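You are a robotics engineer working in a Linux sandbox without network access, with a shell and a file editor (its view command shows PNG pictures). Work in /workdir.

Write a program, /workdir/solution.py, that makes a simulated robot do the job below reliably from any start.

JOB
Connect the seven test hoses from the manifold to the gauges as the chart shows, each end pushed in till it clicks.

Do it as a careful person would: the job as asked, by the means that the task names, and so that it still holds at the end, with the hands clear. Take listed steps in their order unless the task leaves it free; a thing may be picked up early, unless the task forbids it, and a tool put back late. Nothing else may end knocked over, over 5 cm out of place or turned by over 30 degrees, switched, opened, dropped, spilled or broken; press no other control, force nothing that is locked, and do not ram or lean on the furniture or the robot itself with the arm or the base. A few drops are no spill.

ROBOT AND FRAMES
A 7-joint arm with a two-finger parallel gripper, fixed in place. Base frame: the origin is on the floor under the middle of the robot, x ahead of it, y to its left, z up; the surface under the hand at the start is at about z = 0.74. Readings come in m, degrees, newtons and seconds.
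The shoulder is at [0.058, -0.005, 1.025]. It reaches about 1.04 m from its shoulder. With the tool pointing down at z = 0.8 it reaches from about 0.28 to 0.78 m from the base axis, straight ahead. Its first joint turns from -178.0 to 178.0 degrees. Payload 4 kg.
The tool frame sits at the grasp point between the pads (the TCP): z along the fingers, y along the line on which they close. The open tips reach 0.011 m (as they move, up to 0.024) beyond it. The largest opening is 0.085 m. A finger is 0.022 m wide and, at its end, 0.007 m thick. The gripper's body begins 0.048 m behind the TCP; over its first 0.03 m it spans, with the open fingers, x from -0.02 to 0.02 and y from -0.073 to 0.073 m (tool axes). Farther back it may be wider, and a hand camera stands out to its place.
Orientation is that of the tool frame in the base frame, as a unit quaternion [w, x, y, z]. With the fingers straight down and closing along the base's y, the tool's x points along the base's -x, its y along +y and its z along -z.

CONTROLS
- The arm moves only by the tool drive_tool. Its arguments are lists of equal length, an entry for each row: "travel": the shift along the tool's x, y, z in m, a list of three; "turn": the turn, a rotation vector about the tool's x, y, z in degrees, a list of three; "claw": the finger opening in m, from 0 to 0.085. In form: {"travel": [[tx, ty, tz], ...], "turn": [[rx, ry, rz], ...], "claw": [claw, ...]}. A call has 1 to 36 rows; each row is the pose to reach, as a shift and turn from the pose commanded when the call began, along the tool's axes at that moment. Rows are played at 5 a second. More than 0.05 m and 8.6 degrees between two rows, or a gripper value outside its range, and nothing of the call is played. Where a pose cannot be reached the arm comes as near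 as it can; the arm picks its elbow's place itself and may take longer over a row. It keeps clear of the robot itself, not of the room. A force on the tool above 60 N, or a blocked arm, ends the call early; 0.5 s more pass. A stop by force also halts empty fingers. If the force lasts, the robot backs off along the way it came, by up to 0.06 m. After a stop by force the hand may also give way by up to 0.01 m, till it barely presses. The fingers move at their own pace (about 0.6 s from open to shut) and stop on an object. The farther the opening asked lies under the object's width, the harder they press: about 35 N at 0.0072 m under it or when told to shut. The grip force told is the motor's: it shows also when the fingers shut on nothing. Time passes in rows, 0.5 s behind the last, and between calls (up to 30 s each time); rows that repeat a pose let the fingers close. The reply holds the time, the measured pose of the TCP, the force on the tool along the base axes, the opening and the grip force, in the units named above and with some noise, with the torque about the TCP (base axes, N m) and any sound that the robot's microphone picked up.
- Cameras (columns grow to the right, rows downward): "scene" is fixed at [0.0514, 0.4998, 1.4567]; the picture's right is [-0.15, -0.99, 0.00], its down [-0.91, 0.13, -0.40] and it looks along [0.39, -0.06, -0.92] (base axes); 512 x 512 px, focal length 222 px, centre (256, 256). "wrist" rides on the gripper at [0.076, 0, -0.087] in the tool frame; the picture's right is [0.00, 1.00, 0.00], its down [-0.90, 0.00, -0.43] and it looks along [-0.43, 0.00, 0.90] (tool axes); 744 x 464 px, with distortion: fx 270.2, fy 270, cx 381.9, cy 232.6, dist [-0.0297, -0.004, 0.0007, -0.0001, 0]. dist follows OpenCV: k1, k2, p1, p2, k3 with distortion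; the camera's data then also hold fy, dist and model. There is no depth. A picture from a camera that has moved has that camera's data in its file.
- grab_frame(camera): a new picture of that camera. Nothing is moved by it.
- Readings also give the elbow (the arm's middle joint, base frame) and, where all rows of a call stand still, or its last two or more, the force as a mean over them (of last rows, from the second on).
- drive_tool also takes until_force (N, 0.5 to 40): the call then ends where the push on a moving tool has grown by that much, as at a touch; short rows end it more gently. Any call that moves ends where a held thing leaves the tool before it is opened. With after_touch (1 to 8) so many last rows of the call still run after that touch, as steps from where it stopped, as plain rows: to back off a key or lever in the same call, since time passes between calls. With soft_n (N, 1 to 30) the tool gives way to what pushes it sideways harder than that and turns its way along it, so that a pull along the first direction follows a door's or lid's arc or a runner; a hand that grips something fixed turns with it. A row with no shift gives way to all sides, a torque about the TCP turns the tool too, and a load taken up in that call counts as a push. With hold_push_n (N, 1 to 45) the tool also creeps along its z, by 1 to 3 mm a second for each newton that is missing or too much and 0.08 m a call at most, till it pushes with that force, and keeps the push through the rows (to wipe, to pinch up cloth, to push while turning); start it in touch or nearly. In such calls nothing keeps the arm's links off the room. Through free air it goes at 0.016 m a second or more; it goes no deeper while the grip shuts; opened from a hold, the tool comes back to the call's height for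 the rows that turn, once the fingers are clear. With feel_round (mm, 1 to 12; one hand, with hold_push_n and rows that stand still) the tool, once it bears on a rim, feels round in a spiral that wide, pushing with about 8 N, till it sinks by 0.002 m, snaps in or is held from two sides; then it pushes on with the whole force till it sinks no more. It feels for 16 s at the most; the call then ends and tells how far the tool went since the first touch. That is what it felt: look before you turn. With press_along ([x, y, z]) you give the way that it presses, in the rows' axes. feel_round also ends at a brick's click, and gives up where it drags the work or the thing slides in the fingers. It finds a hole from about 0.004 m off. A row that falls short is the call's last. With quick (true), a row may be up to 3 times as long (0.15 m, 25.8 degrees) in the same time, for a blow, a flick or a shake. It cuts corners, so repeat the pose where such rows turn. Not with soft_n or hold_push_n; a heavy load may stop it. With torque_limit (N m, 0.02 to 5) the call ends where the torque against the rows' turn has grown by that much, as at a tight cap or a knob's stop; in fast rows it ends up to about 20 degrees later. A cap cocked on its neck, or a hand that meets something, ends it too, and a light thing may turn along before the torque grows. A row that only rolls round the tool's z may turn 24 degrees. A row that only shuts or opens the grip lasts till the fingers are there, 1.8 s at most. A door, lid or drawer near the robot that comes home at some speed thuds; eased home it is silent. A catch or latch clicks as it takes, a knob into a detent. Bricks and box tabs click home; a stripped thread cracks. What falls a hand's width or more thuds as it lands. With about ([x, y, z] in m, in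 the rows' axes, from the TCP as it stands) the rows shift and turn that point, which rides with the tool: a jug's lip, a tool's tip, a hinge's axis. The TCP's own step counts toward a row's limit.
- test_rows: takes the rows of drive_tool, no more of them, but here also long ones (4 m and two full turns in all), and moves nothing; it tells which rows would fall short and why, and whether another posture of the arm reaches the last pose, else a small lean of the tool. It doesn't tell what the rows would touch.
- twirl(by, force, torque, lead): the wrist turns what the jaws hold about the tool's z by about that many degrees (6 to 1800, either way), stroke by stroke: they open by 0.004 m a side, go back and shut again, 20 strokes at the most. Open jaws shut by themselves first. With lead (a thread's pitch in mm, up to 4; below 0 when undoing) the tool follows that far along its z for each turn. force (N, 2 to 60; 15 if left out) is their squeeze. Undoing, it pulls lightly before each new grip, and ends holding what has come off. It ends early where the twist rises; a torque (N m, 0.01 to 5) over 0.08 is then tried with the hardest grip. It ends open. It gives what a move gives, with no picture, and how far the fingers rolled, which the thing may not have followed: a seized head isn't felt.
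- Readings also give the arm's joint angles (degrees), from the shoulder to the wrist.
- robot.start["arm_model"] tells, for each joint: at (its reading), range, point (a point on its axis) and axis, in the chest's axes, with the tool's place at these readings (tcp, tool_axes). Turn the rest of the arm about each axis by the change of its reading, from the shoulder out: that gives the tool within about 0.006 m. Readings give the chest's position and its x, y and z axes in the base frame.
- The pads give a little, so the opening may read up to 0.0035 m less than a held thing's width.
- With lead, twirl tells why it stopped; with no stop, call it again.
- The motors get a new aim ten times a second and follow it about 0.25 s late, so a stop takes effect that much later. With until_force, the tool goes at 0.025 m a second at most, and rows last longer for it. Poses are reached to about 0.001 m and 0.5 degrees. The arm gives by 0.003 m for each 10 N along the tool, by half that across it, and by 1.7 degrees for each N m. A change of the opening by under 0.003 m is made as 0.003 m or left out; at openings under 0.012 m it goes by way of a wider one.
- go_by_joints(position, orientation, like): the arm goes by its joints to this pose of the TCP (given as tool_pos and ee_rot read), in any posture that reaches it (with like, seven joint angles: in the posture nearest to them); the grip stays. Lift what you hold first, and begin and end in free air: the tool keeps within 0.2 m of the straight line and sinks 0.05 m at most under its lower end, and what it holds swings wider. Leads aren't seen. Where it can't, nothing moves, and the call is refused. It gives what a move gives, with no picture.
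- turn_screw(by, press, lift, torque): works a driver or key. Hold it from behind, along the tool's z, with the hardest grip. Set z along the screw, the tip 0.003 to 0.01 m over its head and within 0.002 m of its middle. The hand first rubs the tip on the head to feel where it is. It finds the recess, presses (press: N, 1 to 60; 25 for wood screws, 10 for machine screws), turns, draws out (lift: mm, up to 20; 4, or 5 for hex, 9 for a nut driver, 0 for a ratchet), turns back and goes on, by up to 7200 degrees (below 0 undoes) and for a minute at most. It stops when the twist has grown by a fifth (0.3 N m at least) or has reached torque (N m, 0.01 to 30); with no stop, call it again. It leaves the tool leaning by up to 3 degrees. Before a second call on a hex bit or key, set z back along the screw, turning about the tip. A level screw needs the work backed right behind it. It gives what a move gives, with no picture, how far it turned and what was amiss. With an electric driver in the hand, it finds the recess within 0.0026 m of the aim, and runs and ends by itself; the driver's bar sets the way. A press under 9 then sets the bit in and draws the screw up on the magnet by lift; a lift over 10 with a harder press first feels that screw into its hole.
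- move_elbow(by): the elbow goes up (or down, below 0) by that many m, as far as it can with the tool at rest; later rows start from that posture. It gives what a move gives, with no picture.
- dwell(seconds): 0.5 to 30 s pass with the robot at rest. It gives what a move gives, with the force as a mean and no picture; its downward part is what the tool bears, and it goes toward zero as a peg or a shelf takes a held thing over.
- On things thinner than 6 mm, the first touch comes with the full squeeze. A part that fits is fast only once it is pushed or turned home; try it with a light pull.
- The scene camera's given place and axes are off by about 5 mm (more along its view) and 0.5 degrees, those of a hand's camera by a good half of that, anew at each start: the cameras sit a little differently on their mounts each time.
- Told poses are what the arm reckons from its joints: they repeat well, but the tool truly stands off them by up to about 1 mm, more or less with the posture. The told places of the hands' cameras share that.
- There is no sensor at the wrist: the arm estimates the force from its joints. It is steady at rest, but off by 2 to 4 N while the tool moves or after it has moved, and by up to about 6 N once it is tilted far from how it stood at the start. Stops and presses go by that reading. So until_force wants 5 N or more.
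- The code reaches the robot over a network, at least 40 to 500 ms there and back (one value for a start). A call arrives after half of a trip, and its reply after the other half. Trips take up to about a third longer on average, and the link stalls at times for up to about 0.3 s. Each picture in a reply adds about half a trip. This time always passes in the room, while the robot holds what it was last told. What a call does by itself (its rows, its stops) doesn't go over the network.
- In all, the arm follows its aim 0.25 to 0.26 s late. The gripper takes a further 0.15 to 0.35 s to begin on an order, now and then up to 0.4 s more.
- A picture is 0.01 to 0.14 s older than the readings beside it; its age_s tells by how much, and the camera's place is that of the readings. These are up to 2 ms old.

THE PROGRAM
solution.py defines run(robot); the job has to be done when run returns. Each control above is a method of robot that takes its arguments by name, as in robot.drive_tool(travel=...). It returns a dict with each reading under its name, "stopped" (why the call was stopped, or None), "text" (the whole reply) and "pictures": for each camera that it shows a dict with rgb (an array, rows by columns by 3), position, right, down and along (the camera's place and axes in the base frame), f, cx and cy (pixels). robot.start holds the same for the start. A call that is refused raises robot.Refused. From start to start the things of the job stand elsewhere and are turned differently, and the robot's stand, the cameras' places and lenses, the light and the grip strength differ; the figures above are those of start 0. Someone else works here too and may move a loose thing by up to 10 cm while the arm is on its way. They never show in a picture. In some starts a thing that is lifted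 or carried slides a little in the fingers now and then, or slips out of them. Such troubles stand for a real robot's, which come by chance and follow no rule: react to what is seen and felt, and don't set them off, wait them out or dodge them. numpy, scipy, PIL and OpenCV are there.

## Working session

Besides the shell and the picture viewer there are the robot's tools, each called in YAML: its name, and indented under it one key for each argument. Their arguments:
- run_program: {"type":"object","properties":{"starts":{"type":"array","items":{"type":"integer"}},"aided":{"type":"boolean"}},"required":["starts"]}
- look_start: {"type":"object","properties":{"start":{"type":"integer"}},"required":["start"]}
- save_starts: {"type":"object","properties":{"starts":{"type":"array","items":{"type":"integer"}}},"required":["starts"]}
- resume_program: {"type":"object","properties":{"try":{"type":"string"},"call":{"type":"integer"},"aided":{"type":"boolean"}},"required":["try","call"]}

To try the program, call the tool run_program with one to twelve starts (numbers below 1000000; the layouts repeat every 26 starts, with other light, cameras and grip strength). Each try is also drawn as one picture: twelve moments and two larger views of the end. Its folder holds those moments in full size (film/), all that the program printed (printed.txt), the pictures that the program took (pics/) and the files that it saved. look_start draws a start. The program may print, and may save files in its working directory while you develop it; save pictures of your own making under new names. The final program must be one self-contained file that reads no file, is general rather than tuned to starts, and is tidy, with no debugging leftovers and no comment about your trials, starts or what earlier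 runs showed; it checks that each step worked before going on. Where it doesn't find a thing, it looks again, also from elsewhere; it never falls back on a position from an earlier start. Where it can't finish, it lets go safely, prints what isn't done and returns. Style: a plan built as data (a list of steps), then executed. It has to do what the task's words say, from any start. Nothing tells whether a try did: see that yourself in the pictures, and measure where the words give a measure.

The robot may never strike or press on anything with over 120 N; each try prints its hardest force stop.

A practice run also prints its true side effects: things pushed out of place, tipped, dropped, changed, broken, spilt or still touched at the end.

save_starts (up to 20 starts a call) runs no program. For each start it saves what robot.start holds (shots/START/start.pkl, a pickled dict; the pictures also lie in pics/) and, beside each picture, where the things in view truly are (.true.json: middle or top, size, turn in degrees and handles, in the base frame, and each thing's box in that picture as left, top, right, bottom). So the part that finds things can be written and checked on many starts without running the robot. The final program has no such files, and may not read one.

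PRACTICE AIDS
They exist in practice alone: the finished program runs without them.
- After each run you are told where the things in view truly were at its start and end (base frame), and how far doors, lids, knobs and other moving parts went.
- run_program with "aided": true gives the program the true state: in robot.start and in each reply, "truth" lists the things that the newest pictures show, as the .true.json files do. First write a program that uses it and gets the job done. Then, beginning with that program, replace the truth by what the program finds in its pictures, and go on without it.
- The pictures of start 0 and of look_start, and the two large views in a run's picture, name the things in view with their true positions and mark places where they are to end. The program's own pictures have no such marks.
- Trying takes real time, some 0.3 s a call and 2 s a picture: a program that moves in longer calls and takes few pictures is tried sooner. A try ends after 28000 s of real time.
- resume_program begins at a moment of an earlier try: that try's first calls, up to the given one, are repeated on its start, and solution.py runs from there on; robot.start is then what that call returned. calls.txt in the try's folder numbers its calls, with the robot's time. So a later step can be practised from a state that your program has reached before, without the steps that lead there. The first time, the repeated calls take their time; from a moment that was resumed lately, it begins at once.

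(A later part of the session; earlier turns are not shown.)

```bash
cd /workdir && cat src/i_hands.py
```

```text
# ---------------------------------------------------------------- handling hoses

# A handle is a plug, or a stretch of hose at some length along it.
Choice = namedtuple("Choice", "cost handle grasp along")
# A stop is a place (bench frame) for the held handle, or for the tip that hangs from it.
Stop = namedtuple("Stop", "place hanging pause", defaults=(False, 0))
LANE = -0.08
# The grasps that are weighed up, as choices for each field with the best one first.
PLUG_GRASPS = Grasp(np.radians([56, 66, 45, 35, 20, 10, 0, -10]),
                    np.radians([0, -8, 8, -16, 16, -30, 30, -45, 45, -60, 60, -90, 90, -120, 120, -150, 150, 180]),
                    (0, -0.0012), (0.028, 0.023), [1])
HOSE_GRASPS = Grasp(np.radians([0, 20, -20, 40, -40]), np.radians([0, -30, 30]),
                    (0.014, 0.006, -0.001), (0.045, 0.028, 0.018), [1, -1])


def hose_needed(ferrule, plug):
    """The length of hose that joins an upright ferrule to a held plug without a sharp bend."""
    span = plug.centre - 0.055 * plug.way - (ferrule + 0.03 * UP)
    bends = np.arccos(np.clip([unit(span)[..., 2], dot(unit(span), plug.way)], -1, 1))
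    return np.linalg.norm(span, axis=-1) + 0.06 + 0.006 * (bends ** 2).sum(0)


class Handler:
    """Picks hoses up, carries them and lays them down."""

    def __init__(self, mover):
        self.arm, self.mover, self.random = mover.arm, mover, mover.random
        self.colour = self.held = self.along = None
        self.curl, self.far_part = 0.0, None

    @property
    def room(self):
        return self.mover.room

    @property
    def bench(self):
        return self.room.bench

    @property
    def anchor(self):
        """The port in which the other end of the held hose is seated, or None."""
        return next(iter(self.room.anchors(self.colour)), None)

    def grasp_costs(self, poses, claw, hoses):
        """What speaks against coming down to tool poses and shutting the fingers there."""
        cost = np.full(len(poses.p), np.inf)
        fits = (self.room.gaps(poses, claw, [])[0] > 0.0005) & (self.mover.reach(poses) < 0.73) & (poses.R[:, 2, 2] < -0.3)
        if fits.any():
            poses = pick_out(poses, fits)
            stages = [(0, claw), (0, claw - 0.01), (0.012, claw), (0.03, claw), (0.06, claw)]
            solid, fingers, body = np.min([self.room.gaps(shifted(poses, rise * UP), opening, hoses)
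                                           for rise, opening in stages], 0)
            strain = np.maximum(*(self.mover.postures(shifted(poses, rise * UP))[1] for rise in (0, 0.06)))
            cost[fits] = (np.where(solid > 0.0005, strain, np.inf) + 500 * over(0.004, fingers) + 100 * over(0.005, body)
                          + 3 * abs(poses.R[:, 2, 1]))
        return cost

    def best_grasp(self, colour, handle, along):
        options = PLUG_GRASPS if along is None else HOSE_GRASPS
        hoses, own, choices = self.room.others(colour), without(self.room.hoses[colour], handle), []
        for claw in options.claw:
            grasps = Grasp(*combinations(*options._replace(claw=claw)))
            poses = grasp_pose(handle, grasps)
            _, fingers, body = np.min([self.room.gaps(shifted(poses, rise * UP), claw, [own]) for rise in (0, 0.015)], 0)
            steep = np.interp(np.degrees(grasps.tilt), [20, 35, 45], [1.6, 0.5, 0]) * (along is None)
            cost = (self.grasp_costs(poses, claw, hoses) + 500 * over(0.004, fingers) + np.minimum(40 * over(0.005, body), 1)
                    + 0.8 * abs(grasps.tilt - options.tilt[0]) + steep + 0.5 * np.log(options.claw[0] / claw)
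                    + (250 if along is None else 50) * (options.depth[0] - grasps.depth))
            k = cost.argmin()
            choices.append(Choice(cost[k], handle, Grasp(*(values[k] for values in grasps)), along))
        return self.cheapest(choices, 0)

    def cheapest(self, choices, chance):
        """The best of the choices; by chance another one gets its turn."""
        return min(choices, key=lambda choice: choice.cost + chance * self.random.random(),
                   default=Choice(np.inf, None, None, None))

    def plug_grasp(self, colour, chance):
        """The best grasp on a free plug of a hose."""
        return self.cheapest([self.best_grasp(colour, settled(plug), None) for plug in self.room.hoses[colour].plugs], chance)

    def hose_grasp(self, colour, chance):
        """The best grasp on a well seen stretch of the hose itself."""
        hose, choices = self.room.hoses[colour], []
        points, ways = hose.points.copy(), unit(np.gradient(hose.points, axis=0))
        points[:, 2] = np.maximum(points[:, 2], TABLE + 0.003)
        first, wanted = (23, 0.19) if self.room.anchors(colour) else (6, 0.26)
        for k in range(first, len(points) - 6, 3):
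            if hose.seen[k - 2:k + 3].min() > 0.3 and hose.seen[:k].mean() > 0.3:
                choice = self.best_grasp(colour, Plug(points[k], ways[k], 0), HOSE_LENGTH * k / (len(points) - 1))
                doubt = 2 * over(0.7, hose.seen[k - 4:k + 5].mean())
                choices.append(choice._replace(cost=choice.cost + 8 * abs(choice.along - wanted) + doubt))
        return self.cheapest(choices, chance)

    def pick(self, colour, choice, pictures):
        """Shut the fingers on a hose as chosen, after a last look at it."""
        arm, (_, handle, grasp, along) = self.arm, choice
        self.mover.travel(shifted(grasp_pose(handle, grasp), 0.06 * UP))
        picture = arm.look()
        arm.aim = picture.tool
        if along is None:
            handle = fit_plug(pictures + [picture], colour, handle, 0.5, 300)
            in_view = picture.shows(picture.project(handle.centre + np.outer([-0.03, 0, 0.02], handle.way))).all()
            if in_view and fit_plug([picture], colour, handle, 0.15).score < 0.55 * handle.score:
                raise Setback(f"the {colour} plug is no longer where it was")
            handle = settled(handle)
        pose = grasp_pose(handle, grasp)
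        pose = shifted(pose, over(0.0005, self.room.gaps(stacked([pose]), grasp.claw, [])[0][0]) * UP)
        arm.move(shifted(pose, 0.025 * UP), claw=grasp.claw)
        if arm.feel(-(0.025 if along is None else 0.027) * UP, 8, 0.004) and arm.pose.p[2] > pose.p[2] + 0.002:
            raise Setback("the fingers came down on something")
        held = in_tool(handle, arm.pose)
        arm.move(claw=0.003 if along is not None and self.room.anchors(colour) else 0, rest=1)
        least, most = (0.0125, 0.0195) if along is None else (0.0015, 0.006)
        if not least < arm.opening < most or arm.reply["grip_force"] < 1.5:
            self.room.misses.append(handle.centre)
            raise Setback(f"the fingers did not get hold of the {colour} hose")
        self.colour, self.held, self.along = colour, held, along
        points, _, _ = hose = self.room.hoses[colour]
        self.curl = np.clip((points.mean(0) - handle.centre) @ pose.R[:, 1] / 0.018, -1, 1)
        far = points[::-1] if np.linalg.norm(points[0] - handle.centre) < np.linalg.norm(points[-1] - handle.centre) else points
        self.far_part = Hose(far[:16], None, without(hose, handle).plugs)

    def resting_place(self, length, aside, chance):
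        """Where the held handle can lie flat with a length of hose behind it, and the hand has room around it."""
        arm, bench, room = self.arm, self.bench, self.room
        hoses, here = room.others(self.colour) + [self.far_part], at_height(in_base(self.held, arm.pose).centre, 0.0075)
        radius, bearing = combinations(np.linspace(0.14, 0.8, 14) ** 2, np.radians(np.arange(0, 360, 15)))
        spots = np.vstack([here, here + radius[:, None] * heading(bearing)])
        turns = np.radians(np.arange(0, 360, 15)) + np.arctan2(arm.pose.R[0, 1], -arm.pose.R[1, 1])
        plugs = Plug(*np.broadcast_arrays(spots, heading(turns)[:, None]), 1)
        lines = plugs.centre[:, :, None] + np.linspace(0.02, -length, 12)[:, None] * plugs.way[:, :, None]
        x, y, _ = np.moveaxis(bench.local(lines), -1, 0)
        cost = (50 * over(0.012 + 0.12 * length, hose_gap(lines, hoses)).mean(2) + 40 * over(TABLE_EDGE + 0.05, y).max(2)
                + (2 if aside else 5) * np.linalg.norm(spots - here, axis=1) + aside * 15 * over(0.06, y).mean(2))
        cost += chance * self.random.random(len(spots))
        cost[((abs(x) < 0.2) & (y > -0.05) | (abs(x) > 0.46) | (y < TABLE_EDGE + 0.02) | (y > 0.23)).any(2)] = np.inf
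        if self.anchor is not None:
            root = room.ferrule(self.anchor)
            hoses.append(guessed(np.linspace(root, root + 0.05 * UP, 10)))
            span = (plugs.centre - root) * [1, 1, 0]
            cost += (60 * over(0.15, np.linalg.norm(span, axis=2)) + 150 * over(hose_needed(root, plugs), 0.29)
                     + 4 * over(0.5, dot(unit(span), plugs.way)))
        taking, laying = grasp_pose(plugs, SQUARE), holding(self.held, tip_of(plugs) + 0.012 * UP, plugs.way, UP)
        cost[(self.mover.reach(laying) > 0.71) | (abs(self.mover.reach(taking) - 0.485) > 0.225)] = np.inf
        body = taking.p[:, :, None] + np.array([[0, 0, -0.07], [0, 0, -0.14], [0, 0, -0.21]]) @ np.swapaxes(taking.R, 2, 3)
        cost += 100 * over(0.047, np.minimum(room.solid_gap(body), hose_gap(body, hoses) + 0.01)).max(2)
        best = np.repeat(np.arange(len(turns)), 10), np.argsort(cost, axis=1)[:, :10].ravel()
        taking, laying = pick_out(taking, best), pick_out(laying, best)
        cost = (cost[best] + self.grasp_costs(laying, 0.024, hoses) + 0.5 * abs(self.mover.postures(laying)[0] - arm.posture).max(1)
                + self.grasp_costs(taking, 0.024, hoses).clip(0, 2 if aside else np.inf))
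        if not np.isfinite(cost.min()):
            raise Setback("there is no place to lay a hose down")
        return Plug(plugs.centre[best][cost.argmin()], plugs.way[best][cost.argmin()], 1)

    def hanging_tip(self, axes):
        """Where the far tip of a lifted hose hangs, from the TCP."""
        centre, way = axes @ self.held.centre, axes @ self.held.way
        if self.along is not None:
            return centre - self.tail() * UP
        under = unit(axes[..., 2] - way * dot(axes[..., 2], way)[:, None])
        back = 0.055 + 0.035 * np.minimum(np.linalg.norm(way[:, :2], axis=1, keepdims=True), 0.7)
        return centre + back * unit((under - way) * [1, 1, 0]) - (0.348 + 0.06 * way[:, 2:]) * UP

    def tail(self):
        """How much of a loose hose hangs from the fingers when they lift it."""
        return HOSE_LENGTH if self.along is None else 0.02 + max(HOSE_LENGTH - self.along, self.along)

    def stop_poses(self, stop, axes, count=70):
        """Poses for a stop with the hand turned about as given, their postures and what speaks against them."""
        room, random, place = self.room, self.random, self.bench.world(stop.place)
        size = np.linspace(0, 1, count)[:, None]
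        axes = Rotation.from_rotvec(0.5 * size * random.normal(0, 1, (count, 3))).as_matrix() @ axes
        stray = size * random.normal(0, 0.05, (count, 1)) * self.mover.inward(place) * (stop.place[2] > 0.02 and not stop.pause)
        poses = Pose(place + stray - (self.hanging_tip(axes) if stop.hanging else axes @ self.held.centre), axes)
        taut = 0
        if self.anchor is not None:
            lead, root = (self.along or HOSE_LENGTH + 0.02) - 0.03, room.ferrule(self.anchor)
            span = poses.p + axes @ self.held.centre - root
            poses = shifted(poses, -over(np.linalg.norm(span, axis=1, keepdims=True), lead - 0.015) * unit(span))
            taut = 60 * over(hose_needed(root, in_base(self.held, poses)), lead - 0.035)
        q, strain = self.mover.postures(poses)
        solid, *soft = room.gaps(poses, self.arm.opening, room.others(self.colour))
        return poses, q, (strain + taut + 30 * np.linalg.norm(stray, axis=1) + 60 * over(0.02, np.min(soft, 0))
                          + 6 * over(axes[:, 2, 2], -0.55) + np.where(solid < 0.008, np.inf, 0))

    def carry(self, stops, goal):
        """Go by way of the stops to a pose, turning the hand on the way as arm and hose allow."""
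        arm, last = self.arm, (stacked([goal]), *self.mover.postures(stacked([goal])))
        shares = np.minimum(np.linspace(0, 1, len(stops) + 1)[1:, None] * len(stops) / max(len(stops) - 2, 1), 1)
        turns = arm.joints.forward(arm.posture + shares * (last[1][0] - arm.posture))[1]
        layers = [self.stop_poses(stop, axes) for stop, axes in zip(stops, turns)] + [last]
        totals, before, ways = np.zeros(1), arm.posture[None], [[]]
        for (_, q, cost), stop in zip(layers, [Stop(None), *stops]):
            steps = totals + np.square(q[:, None] - before) @ [1, 1, 1, 1, 1, 2, 0.5] * (1 + 3 * stop.pause)
            totals, before = steps.min(1) + cost, q
            ways = [ways[parent] + [k] for k, parent in enumerate(steps.argmin(1))]
        if not np.isfinite(totals.min()):
            raise Setback("there is no way to carry a hose")
        for (poses, q, _), k, stop in zip(layers, ways[totals.argmin()], [*stops, Stop(None)]):
            arm.swing(pick_out(poses, k), q[k])
            if stop.pause:
                arm.wait(stop.pause)
            if arm.opening < 0.001:
                raise Setback("a hose slipped out of the fingers")

    def place_of(self, pose):
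        return self.bench.local(in_base(self.held, pose).centre)

    def landing_stops(self, landing):
        """Stops that lift the hose till it hangs, lead it around the fixtures and set its far tip on a spot."""
        x, y, z = self.place_of(self.arm.pose)
        stops = [Stop([x, y, max(z, 0.6 * self.tail())])]
        corners = [[np.sign(x) * max(abs(x), 0.25) if y > -0.05 else x, max(y, LANE)], landing[:2]]
        if corners[0][0] * landing[0] < 0.21 * abs(corners[0][0]):
            corners[1:1] = [[np.clip(u, -0.24, 0.24), LANE] for u, v in corners if v > -0.05]
        path = [np.array(corners[0])]
        for corner in corners[1:]:
            path += list(np.linspace(path[-1], corner, int(np.linalg.norm(corner - path[-1]) / 0.18) + 2)[1:])
        stops += [Stop([*point, 0.035], True) for point in path[:-1]]
        return stops + [Stop([*landing[:2], 0.025], True, 2.5), Stop([*landing[:2], -0.02], True)]

    def arching_stops(self, end):
        """Stops that lead the held end of a seated hose between a place and the space above the seated end."""
        root = self.bench.local(self.bench.ports[self.anchor])
        if abs(end[0]) < 0.19 and end[1] > -0.03:
            return [Stop([*end[:2], 0.2]), Stop([*(0.35 * root + 0.65 * end)[:2], 0.275]), Stop([root[0], -0.02, 0.295])]
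        return [Stop([(0.2 * root + 0.8 * end)[0], end[1] if end[1] > 0 else min(end[1], LANE), 0.16]),
                Stop([(0.6 * root + 0.4 * end)[0], min(end[1], -0.06) if end[1] < 0 else 0, 0.26])]

    def carry_to(self, goal, landing):
        """Carry the held handle to a pose. The far end of a loose hose is left at the landing (bench frame)."""
        here, there = self.place_of(self.arm.pose), self.place_of(goal)
        if self.anchor is not None:
            return self.carry(self.arching_stops(here) + self.arching_stops(there)[::-1], goal)
        middle = 0.6 * there + 0.4 * landing
        self.far_part = guessed(at_height(self.bench.world(landing), 0.008)[None])
        self.carry(self.landing_stops(landing) + [Stop([*middle[:2], 0.4 * self.tail() + 0.6 * there[2]])], goal)

    def lay_down(self, aside=False, chance=0):
        """Lay the held handle down where it can be taken well: near by, or with the whole hose aside for later."""
        arm, room = self.arm, self.room
        arm.move(shifted(arm.aim, 0.035 * UP))
        whole = self.anchor is None and (aside or self.along is not None)
        length = 0.8 * self.tail() if whole else 0.06
        plug = self.resting_place(length, aside, chance)
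        above = holding(self.held, tip_of(plug) + 0.03 * UP, plug.way, UP)
        if whole or np.linalg.norm(above.p - arm.aim.p) > 0.22:
            self.carry_to(above, self.bench.local(plug.centre - max(length, 0.15) * plug.way))
        else:
            self.mover.travel(above, self.colour)
        arm.feel(-0.03 * UP, 6, 0.005)
        room.hoses[self.colour] = (guessed(curve(self.far_part.points[0], 0, plug.centre, -0.1 * plug.way))
                                   if self.anchor is None else trailing(room.ferrule(self.anchor), plug.centre))
        self.let_go(0.024)
        arm.move(shifted(arm.aim, 0.06 * UP))

    def combing_line(self):
        """Where the hand can slide over the table away from the seated end of the held hose: a pose and a shift."""
        bench, room, root = self.bench, self.room, self.room.ferrule(self.anchor)
        near, bearing, skew = combinations([0.06, 0.08, 0.11, 0.14, 0.18], np.radians(np.arange(0, 360, 10)),
                                           np.radians(np.arange(-75, 76, 15)))
        starts = at_height(root, FINGERTIP + 0.0015) + near[:, None] * heading(bearing)
        shifts = at_height(root, FINGERTIP + 0.0015) + 0.255 * heading(bearing + skew) - starts
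        axes = tilted(np.sign(self.held.way[0]) * unit(shifts), np.zeros(len(near)))
        ends = bench.local(starts + shifts)
        cost = (40 * over(np.hypot(near, 0.11) + 0.04, self.along) + 50 * over(LANE, ends[:, 1])
                + 40 * over(0.06, hose_gap(starts + shifts, room.others(self.colour))) + abs(skew))
        cost[(abs(ends[:, 0]) < 0.22) & (ends[:, 1] > -0.06) | (ends[:, 1] > 0.18)] = np.inf
        for share in np.linspace(0, 1, 5):
            cost[room.solid_gap(starts + share * shifts) < 0.025] = np.inf
        best = np.argsort(cost)[:60]
        cost = cost[best] + np.max([self.grasp_costs(Pose(starts[best] + share * shifts[best], axes[best]), 0.012,
                                                     room.others(self.colour)) for share in (0, 0.3, 0.6, 1)], 0)
        if not np.isfinite(cost.min()):
            raise Setback("there is no room to draw a hose out")
        k = best[cost.argmin()]
        return Pose(starts[k], axes[k]), shifts[k]

    def comb(self):
        """Let a hose that is seated at one end run through the fingers, which draws its free plug out onto the table."""
        arm, root = self.arm, self.room.ferrule(self.anchor)
        start, shift = self.combing_line()
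        here, there = self.place_of(arm.pose), self.place_of(start)
        self.carry([Stop([*place[:2], 0.2]) for place in (here, there)], shifted(start, 0.05 * UP))
        arm.feel(-0.053 * UP, 8, 0.005)
        arm.move(shifted(arm.aim, 0.0015 * UP), claw=0.009, rest=2)
        arm.feel(shift, 12, 0.01)
        self.room.hoses[self.colour] = trailing(root, at_height(arm.pose.p, 0.008))
        self.let_go()
        arm.move(shifted(arm.aim, 0.08 * UP))

    def give_up(self):
        """Open the fingers on a hose that cannot be laid down, and note where it is to be looked for."""
        below = at_height(self.arm.pose.p, 0)
        self.room.hoses[self.colour] = (guessed(below + 0.07 * heading(np.linspace(0, 2 * np.pi, 40))) if self.anchor is None
                                        else trailing(self.room.ferrule(self.anchor), below))
        self.let_go()

    def let_go(self, claw=READY):
        self.colour = self.held = self.along = None
        self.arm.move(claw=claw, rest=1)
```

```bash
cd /workdir && cat src/j_plugger.py src/k_job.py
```

```text
# ---------------------------------------------------------------- plugging in

# How the hand is set off while it pushes, in mm along its lean and beside it.
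WIGGLE = ((0, 0), (2.5, 0), (-2.5, 0), (0, 1.5), (0, -1.5), (4.5, 0), (-4.5, 0))


class Plugger(Handler):
    """Brings held plugs into ports and pushes them home."""

    def __init__(self, mover):
        super().__init__(mover)
        self.squints = [0.0]

    @property
    def leans(self):
        return heading(self.bench.yaw + np.radians(np.arange(80, 281, 10)))

    def lean_costs(self, port, leans, holds):
        """What speaks against the hand leaning these ways at a port, for a plug that it holds as given."""
        room, top, hoses = self.room, self.bench.ports[port], self.room.others(self.colour)
        cost, gaps = np.zeros(len(leans)), []
        for held, depth in ((holds, 0.007), (holds, -0.05), (pushing_grip(), 0.012)):
            poses = holding(held, top - depth * UP, -UP, leans)
            cost = np.maximum(cost, self.mover.postures(poses)[1])
            gaps.append(room.gaps(poses, 0.02, hoses))
        solid, fingers, body = np.min(gaps, 0)
        sight = top + 0.02 * UP + np.linspace(0.03, 0.12, 10)[:, None, None] * (leans + 0.3 * UP)
        hidden = over(0.008, np.minimum(room.solid_gap(sight), hose_gap(sight, hoses))).max(0)
        return cost + 600 * over(0.004, solid) + 200 * over(0.005, fingers) + 70 * over(0.02, body) + 200 * hidden

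    def holds_well(self, slack):
        """Whether the hand holds a plug so that it has about as much room at the ports as with the best hold."""
        if self.along is not None or self.held.way[2] < np.cos(np.radians(57)):
            return False
        best = Plug(PAD, np.array([np.cos(SQUARE.tilt), 0, np.sin(SQUARE.tilt)]), 1)
        now, at_best = (min(self.lean_costs(port, self.leans, holds).min() for port in ENDS[self.colour] if port != self.anchor)
                        for holds in (self.held, best))
        return now < at_best + slack

    def spot_costs(self, spots):
        """What speaks against a free plug coming to rest at spots on the bench."""
        x, y, _ = np.moveaxis(self.bench.local(spots), -1, 0)
        cost = (np.minimum(250 * over(TABLE_EDGE + 0.025, y), 10) + ((abs(x) < 0.19) & (y > -0.045)) * (1.5 + 2 * (y > 0.15))
                + 40 * over(0.04, hose_gap(spots, self.room.others(self.colour)))
                + 30 * over(abs(np.linalg.norm(spots[..., :2], axis=-1) - 0.52), 0.2))
        for port in self.room.seated:
            cost += 60 * over(0.045, np.linalg.norm((spots - self.bench.ports[port])[..., :2], axis=-1))
        return cost

    def landing_costs(self, port, leans, ways):
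        """For each lean at a port and each way from it, what speaks against leaving the hose's free plug that way.

        The hose springs toward the side to which it curls, and pulls its plug along by an amount that is not known.
        """
        root = at_height(self.bench.ports[port], 0.008)
        drifts = 0.3 * self.curl + (0.6 - 0.2 * abs(self.curl)) * np.linspace(-1, 1, 4)
        cost = np.mean([self.spot_costs(root + radius * unit(ways + drift * np.cross(leans, UP)[:, None]))
                        for radius in (0.135, 0.18, 0.23) for drift in drifts], 0)
        x, y, _ = self.bench.local(root + 0.22 * ways).T
        lines = root + np.linspace(0.02, 0.18, 20)[:, None] * ways[:, None]
        for hose in self.room.others(self.colour):
            cost += 0.7 * (hose_gap(lines, [guessed(at_height(hose.points, 0.008))]).min(1) < 0.006)
        cost += 2 * over(leans @ ways.T, -0.3)
        return cost + np.where((abs(x) < 0.215) & (y > -0.065) | (y < TABLE_EDGE + 0.04) | (y > 0.17), np.inf, 0)

    def approach(self):
        """The port for the held plug, the way the hand leans there, and where a loose far end is left (bench frame)."""
        bench, options = self.bench, []
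        leans, ways = self.leans, heading(np.radians(np.arange(0, 360, 5)))
        for port in ENDS[self.colour]:
            cost = self.lean_costs(port, leans, self.held)
            if cost.min() > 15 and port != self.anchor:
                raise Setback(f"the hand has no room at port {PORTS[port]}")
            if self.anchor is None:
                spots = bench.local(bench.ports[port] + 0.22 * ways)
                cost = (cost[:, None] - cost.min() + self.landing_costs(port, leans, ways)
                        + np.linalg.norm(spots - self.place_of(self.arm.pose), axis=1) + (port >= 7) * 0.2 * (4 - abs(port - 10)))
                k, way = np.unravel_index(cost.argmin(), cost.shape)
                options.append((cost.min(), port, leans[k], spots[way]))
            elif port != self.anchor:
                cost += 1.5 * over(leans @ unit(bench.ports[self.anchor] - bench.ports[port]), 0)
                options.append((cost.min(), port, leans[cost.argmin()], None))
        return min(options, key=lambda option: option[0])[1:]

    def port_shift(self, picture, port, lean):
        """How far a port lies off its reckoned place, going by the empty ports that show beside the plug."""
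        ports, side, shifts = self.bench.ports, np.cross(UP, lean), []
        for k in np.flatnonzero(np.linalg.norm(ports - ports[port], axis=1) < 0.05):
            uv = None if k in self.room.seated else spot_port(picture, ports[k], 0.004)
            if uv is not None:
                ray = picture.rays(uv)[0]
                shift = picture.position - ports[k] + ray * (ports[k] - picture.position)[2] / ray[2]
                shifts += [shift] * bool(abs(shift @ side) < 0.002)
        if not shifts:
            return np.median(self.squints) * side
        shift = np.mean(shifts, 0)
        self.squints.append(shift @ side)
        return (shift @ side) * side + 0.3 * (shift @ lean) * lean

    def line_up(self, port, lean, known, play):
        """See how the plug sits in the fingers over a port. Gives the place to aim its tip at."""
        arm, top = self.arm, self.bench.ports[port]
        arm.move(holding(known, top + 0.012 * UP, -UP, lean), step=0.015, rest=2)
        picture = arm.look()
        arm.aim = picture.tool
        self.held = fit_held(picture, known, play)
        if arm.opening < 0.0125:
            raise Setback("the plug is no longer held well")
        return top + self.port_shift(picture, port, lean)

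    def depth(self, port):
        return (self.bench.ports[port] - tip_of(in_base(self.held, self.arm.pose)))[2]

    def sweep(self, top, lean, way):
        """Push a hose that lies across a port aside with the plug's nose."""
        arm = self.arm
        arm.move(shifted(arm.aim, 0.006 * UP), holding(self.held, top + 0.014 * way + 0.011 * UP, -UP, lean), step=0.005)
        arm.feel(-0.0092 * UP, 5, 0.002)
        arm.feel(-0.021 * way, 8, 0.004)

    def enter(self, port, lean):
        """Feel for the hole with the plug's tip, always at the likeliest spot that is left."""
        arm, known, side, step = self.arm, self.held, np.cross(UP, lean), 0.00025
        spots = lattice(np.zeros(3), lean, side, 0.007, 0.004, step)
        for play in (0.3, 1.5):
            top = self.line_up(port, lean, known, play)
            belief = (1 + ((spots @ lean / 0.0016) ** 2 + (spots @ side / 0.0005) ** 2) / 3) ** -2.5
            arm.move(holding(self.held, top + 0.007 * UP, -UP, lean), step=0.005, degrees=4)
            for attempt in range(10):
                spot = spots.reshape(-1, 3)[ndimage.gaussian_filter(belief, 0.0006 / step).argmax()]
                rise = over(self.depth(port), -0.002)
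                arm.move(shifted(arm.aim, rise * UP), holding(self.held, top + spot + (rise - self.depth(port)) * UP, -UP, lean), rest=1)
                arm.feel((self.depth(port) - 0.006) * UP, 5, 0.0012)
                if 0.0008 < self.depth(port) < 0.003:
                    arm.feel(-0.004 * UP, 8, 0.001)
                if self.depth(port) > 0.0028:
                    found = arm.aim.R.T @ (top + spot - self.bench.ports[port])
                    self.held = self.held._replace(centre=self.held.centre - found)
                    return
                if self.depth(port) < -0.0028:
                    self.sweep(top, lean, unit((-1) ** attempt * lean + (-1) ** (attempt // 2) * 0.4 * side))
                else:
                    belief *= 1 - 0.9 * np.exp(-0.5 * (np.linalg.norm(spots - spot, axis=-1) / 0.0008) ** 4)
            arm.move(shifted(arm.aim, 0.006 * UP))
        raise Setback(f"the plug did not find port {PORTS[port]}")

    def push(self, port, lean, force, enough=np.inf):
        """Press the held plug down a port till it clicks or is deep enough. Tells whether it clicked.

        The hand is kept over the port against the arm's give. Where the plug binds, the hand is set off
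        in turn to all sides, first against the side to which it strayed.
        """
        arm, clicks = self.arm, self.arm.clicks
        line = holding(self.held, self.bench.ports[port] - self.depth(port) * UP, -UP, lean)
        arm.move(line, degrees=2, rest=2)
        unloaded, sunk, drift, stage = arm.force[2], 0.0, np.zeros(3), 0
        offsets = np.zeros((len(WIGGLE), 3))
        for _ in range(10 + 3 * len(WIGGLE)):
            load, astray = arm.force[2] - unloaded, (line.p - arm.pose.p) * [1, 1, 0]
            if arm.clicks > clicks or self.depth(port) > enough + 0.002:
                break
            if load > force - 2 and np.linalg.norm(astray + offsets[stage]) < 0.001:
                if stage == 0:
                    offsets = 0.001 * np.array(WIGGLE) @ [np.copysign(1, drift @ lean) * lean, np.cross(UP, lean)]
                stage += 1
                if stage == len(WIGGLE) or self.depth(port) > enough:
                    break
            deeper = np.clip((force - load) / 2000, -0.002, 0.004)
            drift = (drift + 0.8 * (astray + offsets[stage])) * (1 + deeper / sunk * 0.5 if sunk > 0.005 else 1)
            sunk += deeper
            try:
                arm.move(shifted(line, drift - sunk * UP), step=0.003, rest=2)
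            except Setback:
                if arm.clicks == clicks:
                    raise
        arm.move(shifted(line, (arm.pose.p - line.p) * UP), step=0.008)
        return arm.clicks > clicks

    def seat(self, port, lean):
        """Push a plug in as far as it goes easily, then take it by the ferrule and push on its shoulder."""
        arm, top = self.arm, self.bench.ports[port]
        if self.push(port, lean, 11, 0.0055):
            return
        depth = min(self.depth(port), 0.007)
        if depth < 0.0045:
            raise Setback(f"the plug sticks at the mouth of port {PORTS[port]}")
        self.held = pushing_grip()
        for force in (22, 29):
            arm.move(claw=0.022, rest=1)
            arm.move(holding(self.held, top - depth * UP, -UP, lean), step=0.01)
            arm.move(claw=0, rest=1)
            if not 0.006 < arm.opening < 0.0125:
                raise Setback(f"the plug did not stay in port {PORTS[port]}")
            if self.push(port, lean, force):
                return
        raise Setback(f"the plug did not click in port {PORTS[port]}")

    def leave(self, lean):
        """Let go of a seated plug and draw the hand back from it."""
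        self.let_go(0.022)
        ways = stacked([shifted(self.arm.aim, back * lean + 0.05 * UP) for back in (0.05, 0.035, 0.02, 0)])
        self.arm.move(pick_out(ways, (self.mover.postures(ways)[1] + np.arange(4)).argmin()))
        self.arm.move(claw=READY)

    def plug_in(self):
        room, bench, anchor = self.room, self.bench, self.anchor
        port, lean, landing = self.approach()
        self.carry_to(holding(self.held, bench.ports[port] + 0.05 * UP, -UP, lean), landing)
        self.enter(port, lean)
        self.seat(port, lean)
        room.seated[port], room.misses = self.colour, []
        room.hoses[self.colour] = (trailing(room.ferrule(port), at_height(bench.world(landing), 0.008)) if anchor is None
                                   else arch(room.ferrule(anchor), room.ferrule(port)))
        self.leave(lean)


# ---------------------------------------------------------------- the job

Step = namedtuple("Step", "title action tries")
ROUNDS = 3
TIME_LIMIT = 6000


def gauge_orders():
    """All orders of the hoses in which the gauges that are connected always stand in one unbroken run."""
    colours = sorted(CHART, key=lambda colour: ENDS[colour][1])
    orders = []
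    for sides in product((0, -1), repeat=len(colours) - 1):
        rest = list(colours)
        orders.append(([rest.pop(side) for side in sides] + rest)[::-1])
    return orders


class Job:
    def __init__(self, robot):
        self.arm = Arm(robot)
        self.mover = Mover(self.arm)
        self.finder = Finder(self.mover)
        self.hand = Plugger(self.mover)
        self.setbacks = 0

    @property
    def room(self):
        return self.mover.room

    def take(self, colour, bias):
        """Take a hose by a plug, or by the hose itself where that is better by more than the bias."""
        hand, pictures = self.hand, self.finder.locate(colour)
        choice = hand.plug_grasp(colour, self.setbacks)
        if choice.cost > bias:
            other = hand.hose_grasp(colour, self.setbacks)
            choice = other if other.cost + bias < choice.cost else choice
        if not np.isfinite(choice.cost):
            raise Setback(f"the {colour} hose cannot be taken")
        hand.pick(colour, choice, pictures)

    def clear_way(self, colour):
        """Lay aside the hoses that hinder this one."""
        for other in self.room.hindering(colour) if not self.room.anchors(colour) else []:
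            self.take(other, 1.5 - self.setbacks)
            self.hand.lay_down(aside=True)

    def connect(self, colour, ends):
        """Push plugs of a hose home till so many of its ends are seated."""
        hand = self.hand
        for moves in range(4):
            if len(self.room.anchors(colour)) >= ends:
                return
            self.take(colour, 2.5 + 3 * moves if moves or self.setbacks % 3 < 2 else -3)
            if hand.holds_well(1.3 + moves):
                hand.plug_in()
            elif hand.along is None or hand.anchor is None:
                hand.lay_down(chance=3 * (moves + self.setbacks))
            else:
                hand.comb()
        if len(self.room.anchors(colour)) < ends:
            raise Setback(f"no plug of the {colour} hose can be taken")

    def recover(self):
        """Get the hand free and into the open after a setback."""
        arm, hand = self.arm, self.hand
        for action in ("lay down", "open", "rise"):
            try:
                if action == "lay down" and hand.held and arm.opening > 0.006 and arm.claw == 0:
                    arm.aim = arm.pose
                    hand.lay_down()
                elif action == "open":
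                    hand.give_up() if hand.held else hand.let_go()
                elif action == "rise":
                    arm.move(shifted(arm.aim, over(TABLE + 0.13, arm.aim.p[2]) * UP))
            except Setback:
                continue

    def retire(self):
        """Take the hand up and away from the hoses."""
        if not self.mover.view(self.room.bench.world([0, -0.05, 0.45]), self.room.bench.ports, self.room.bench.ey):
            raise Setback("there is no clear way up")

    def unconnected(self):
        return [colour for colour in CHART if not self.room or len(self.room.anchors(colour)) < 2]

    def preparation(self):
        return [Step("find the bench", self.finder.find_bench, 4),
                Step("find the hoses", partial(self.finder.survey, CHART), 2)]

    def connections(self):
        """The steps for the hoses that are left, in the order that needs the fewest of them laid aside."""
        hindering = {colour: self.room.hindering(colour) for colour in CHART}
        order = min(gauge_orders(), key=lambda order: len(
            {other for k, colour in enumerate(order) for other in hindering[colour] if other in order[k:]}))
        steps = []
        for colour in order:
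            if colour in self.unconnected():
                steps += [Step(f"clear the way for the {colour} hose", partial(self.clear_way, colour), 2),
                          Step(f"plug in one end of the {colour} hose", partial(self.connect, colour, 1), 5),
                          Step(f"plug in both ends of the {colour} hose", partial(self.connect, colour, 2), 6)]
        return steps

    def perform(self, step):
        """Try a step till it has worked. Tells whether it has."""
        for self.setbacks in range(step.tries):
            try:
                if self.arm.pops:
                    self.finder.find_pulled_plugs()
                step.action()
                return True
            except Setback as setback:
                print(f"{step.title}: {setback}")
                self.recover()
        return False


def run(robot):
    job = Job(robot)
    if all(job.perform(step) for step in job.preparation()):
        for _ in range(ROUNDS):
            plan = job.connections()
            for step in plan:
                if job.arm.reply["time"] < TIME_LIMIT:
                    job.perform(step)
            job.perform(Step("draw the hand back", job.retire, 3))
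            if not job.unconnected():
                break
    for colour in job.unconnected():
        print(f"Not done: the {colour} hose does not join port {CHART[colour][0]} to gauge {CHART[colour][1]}.")
```

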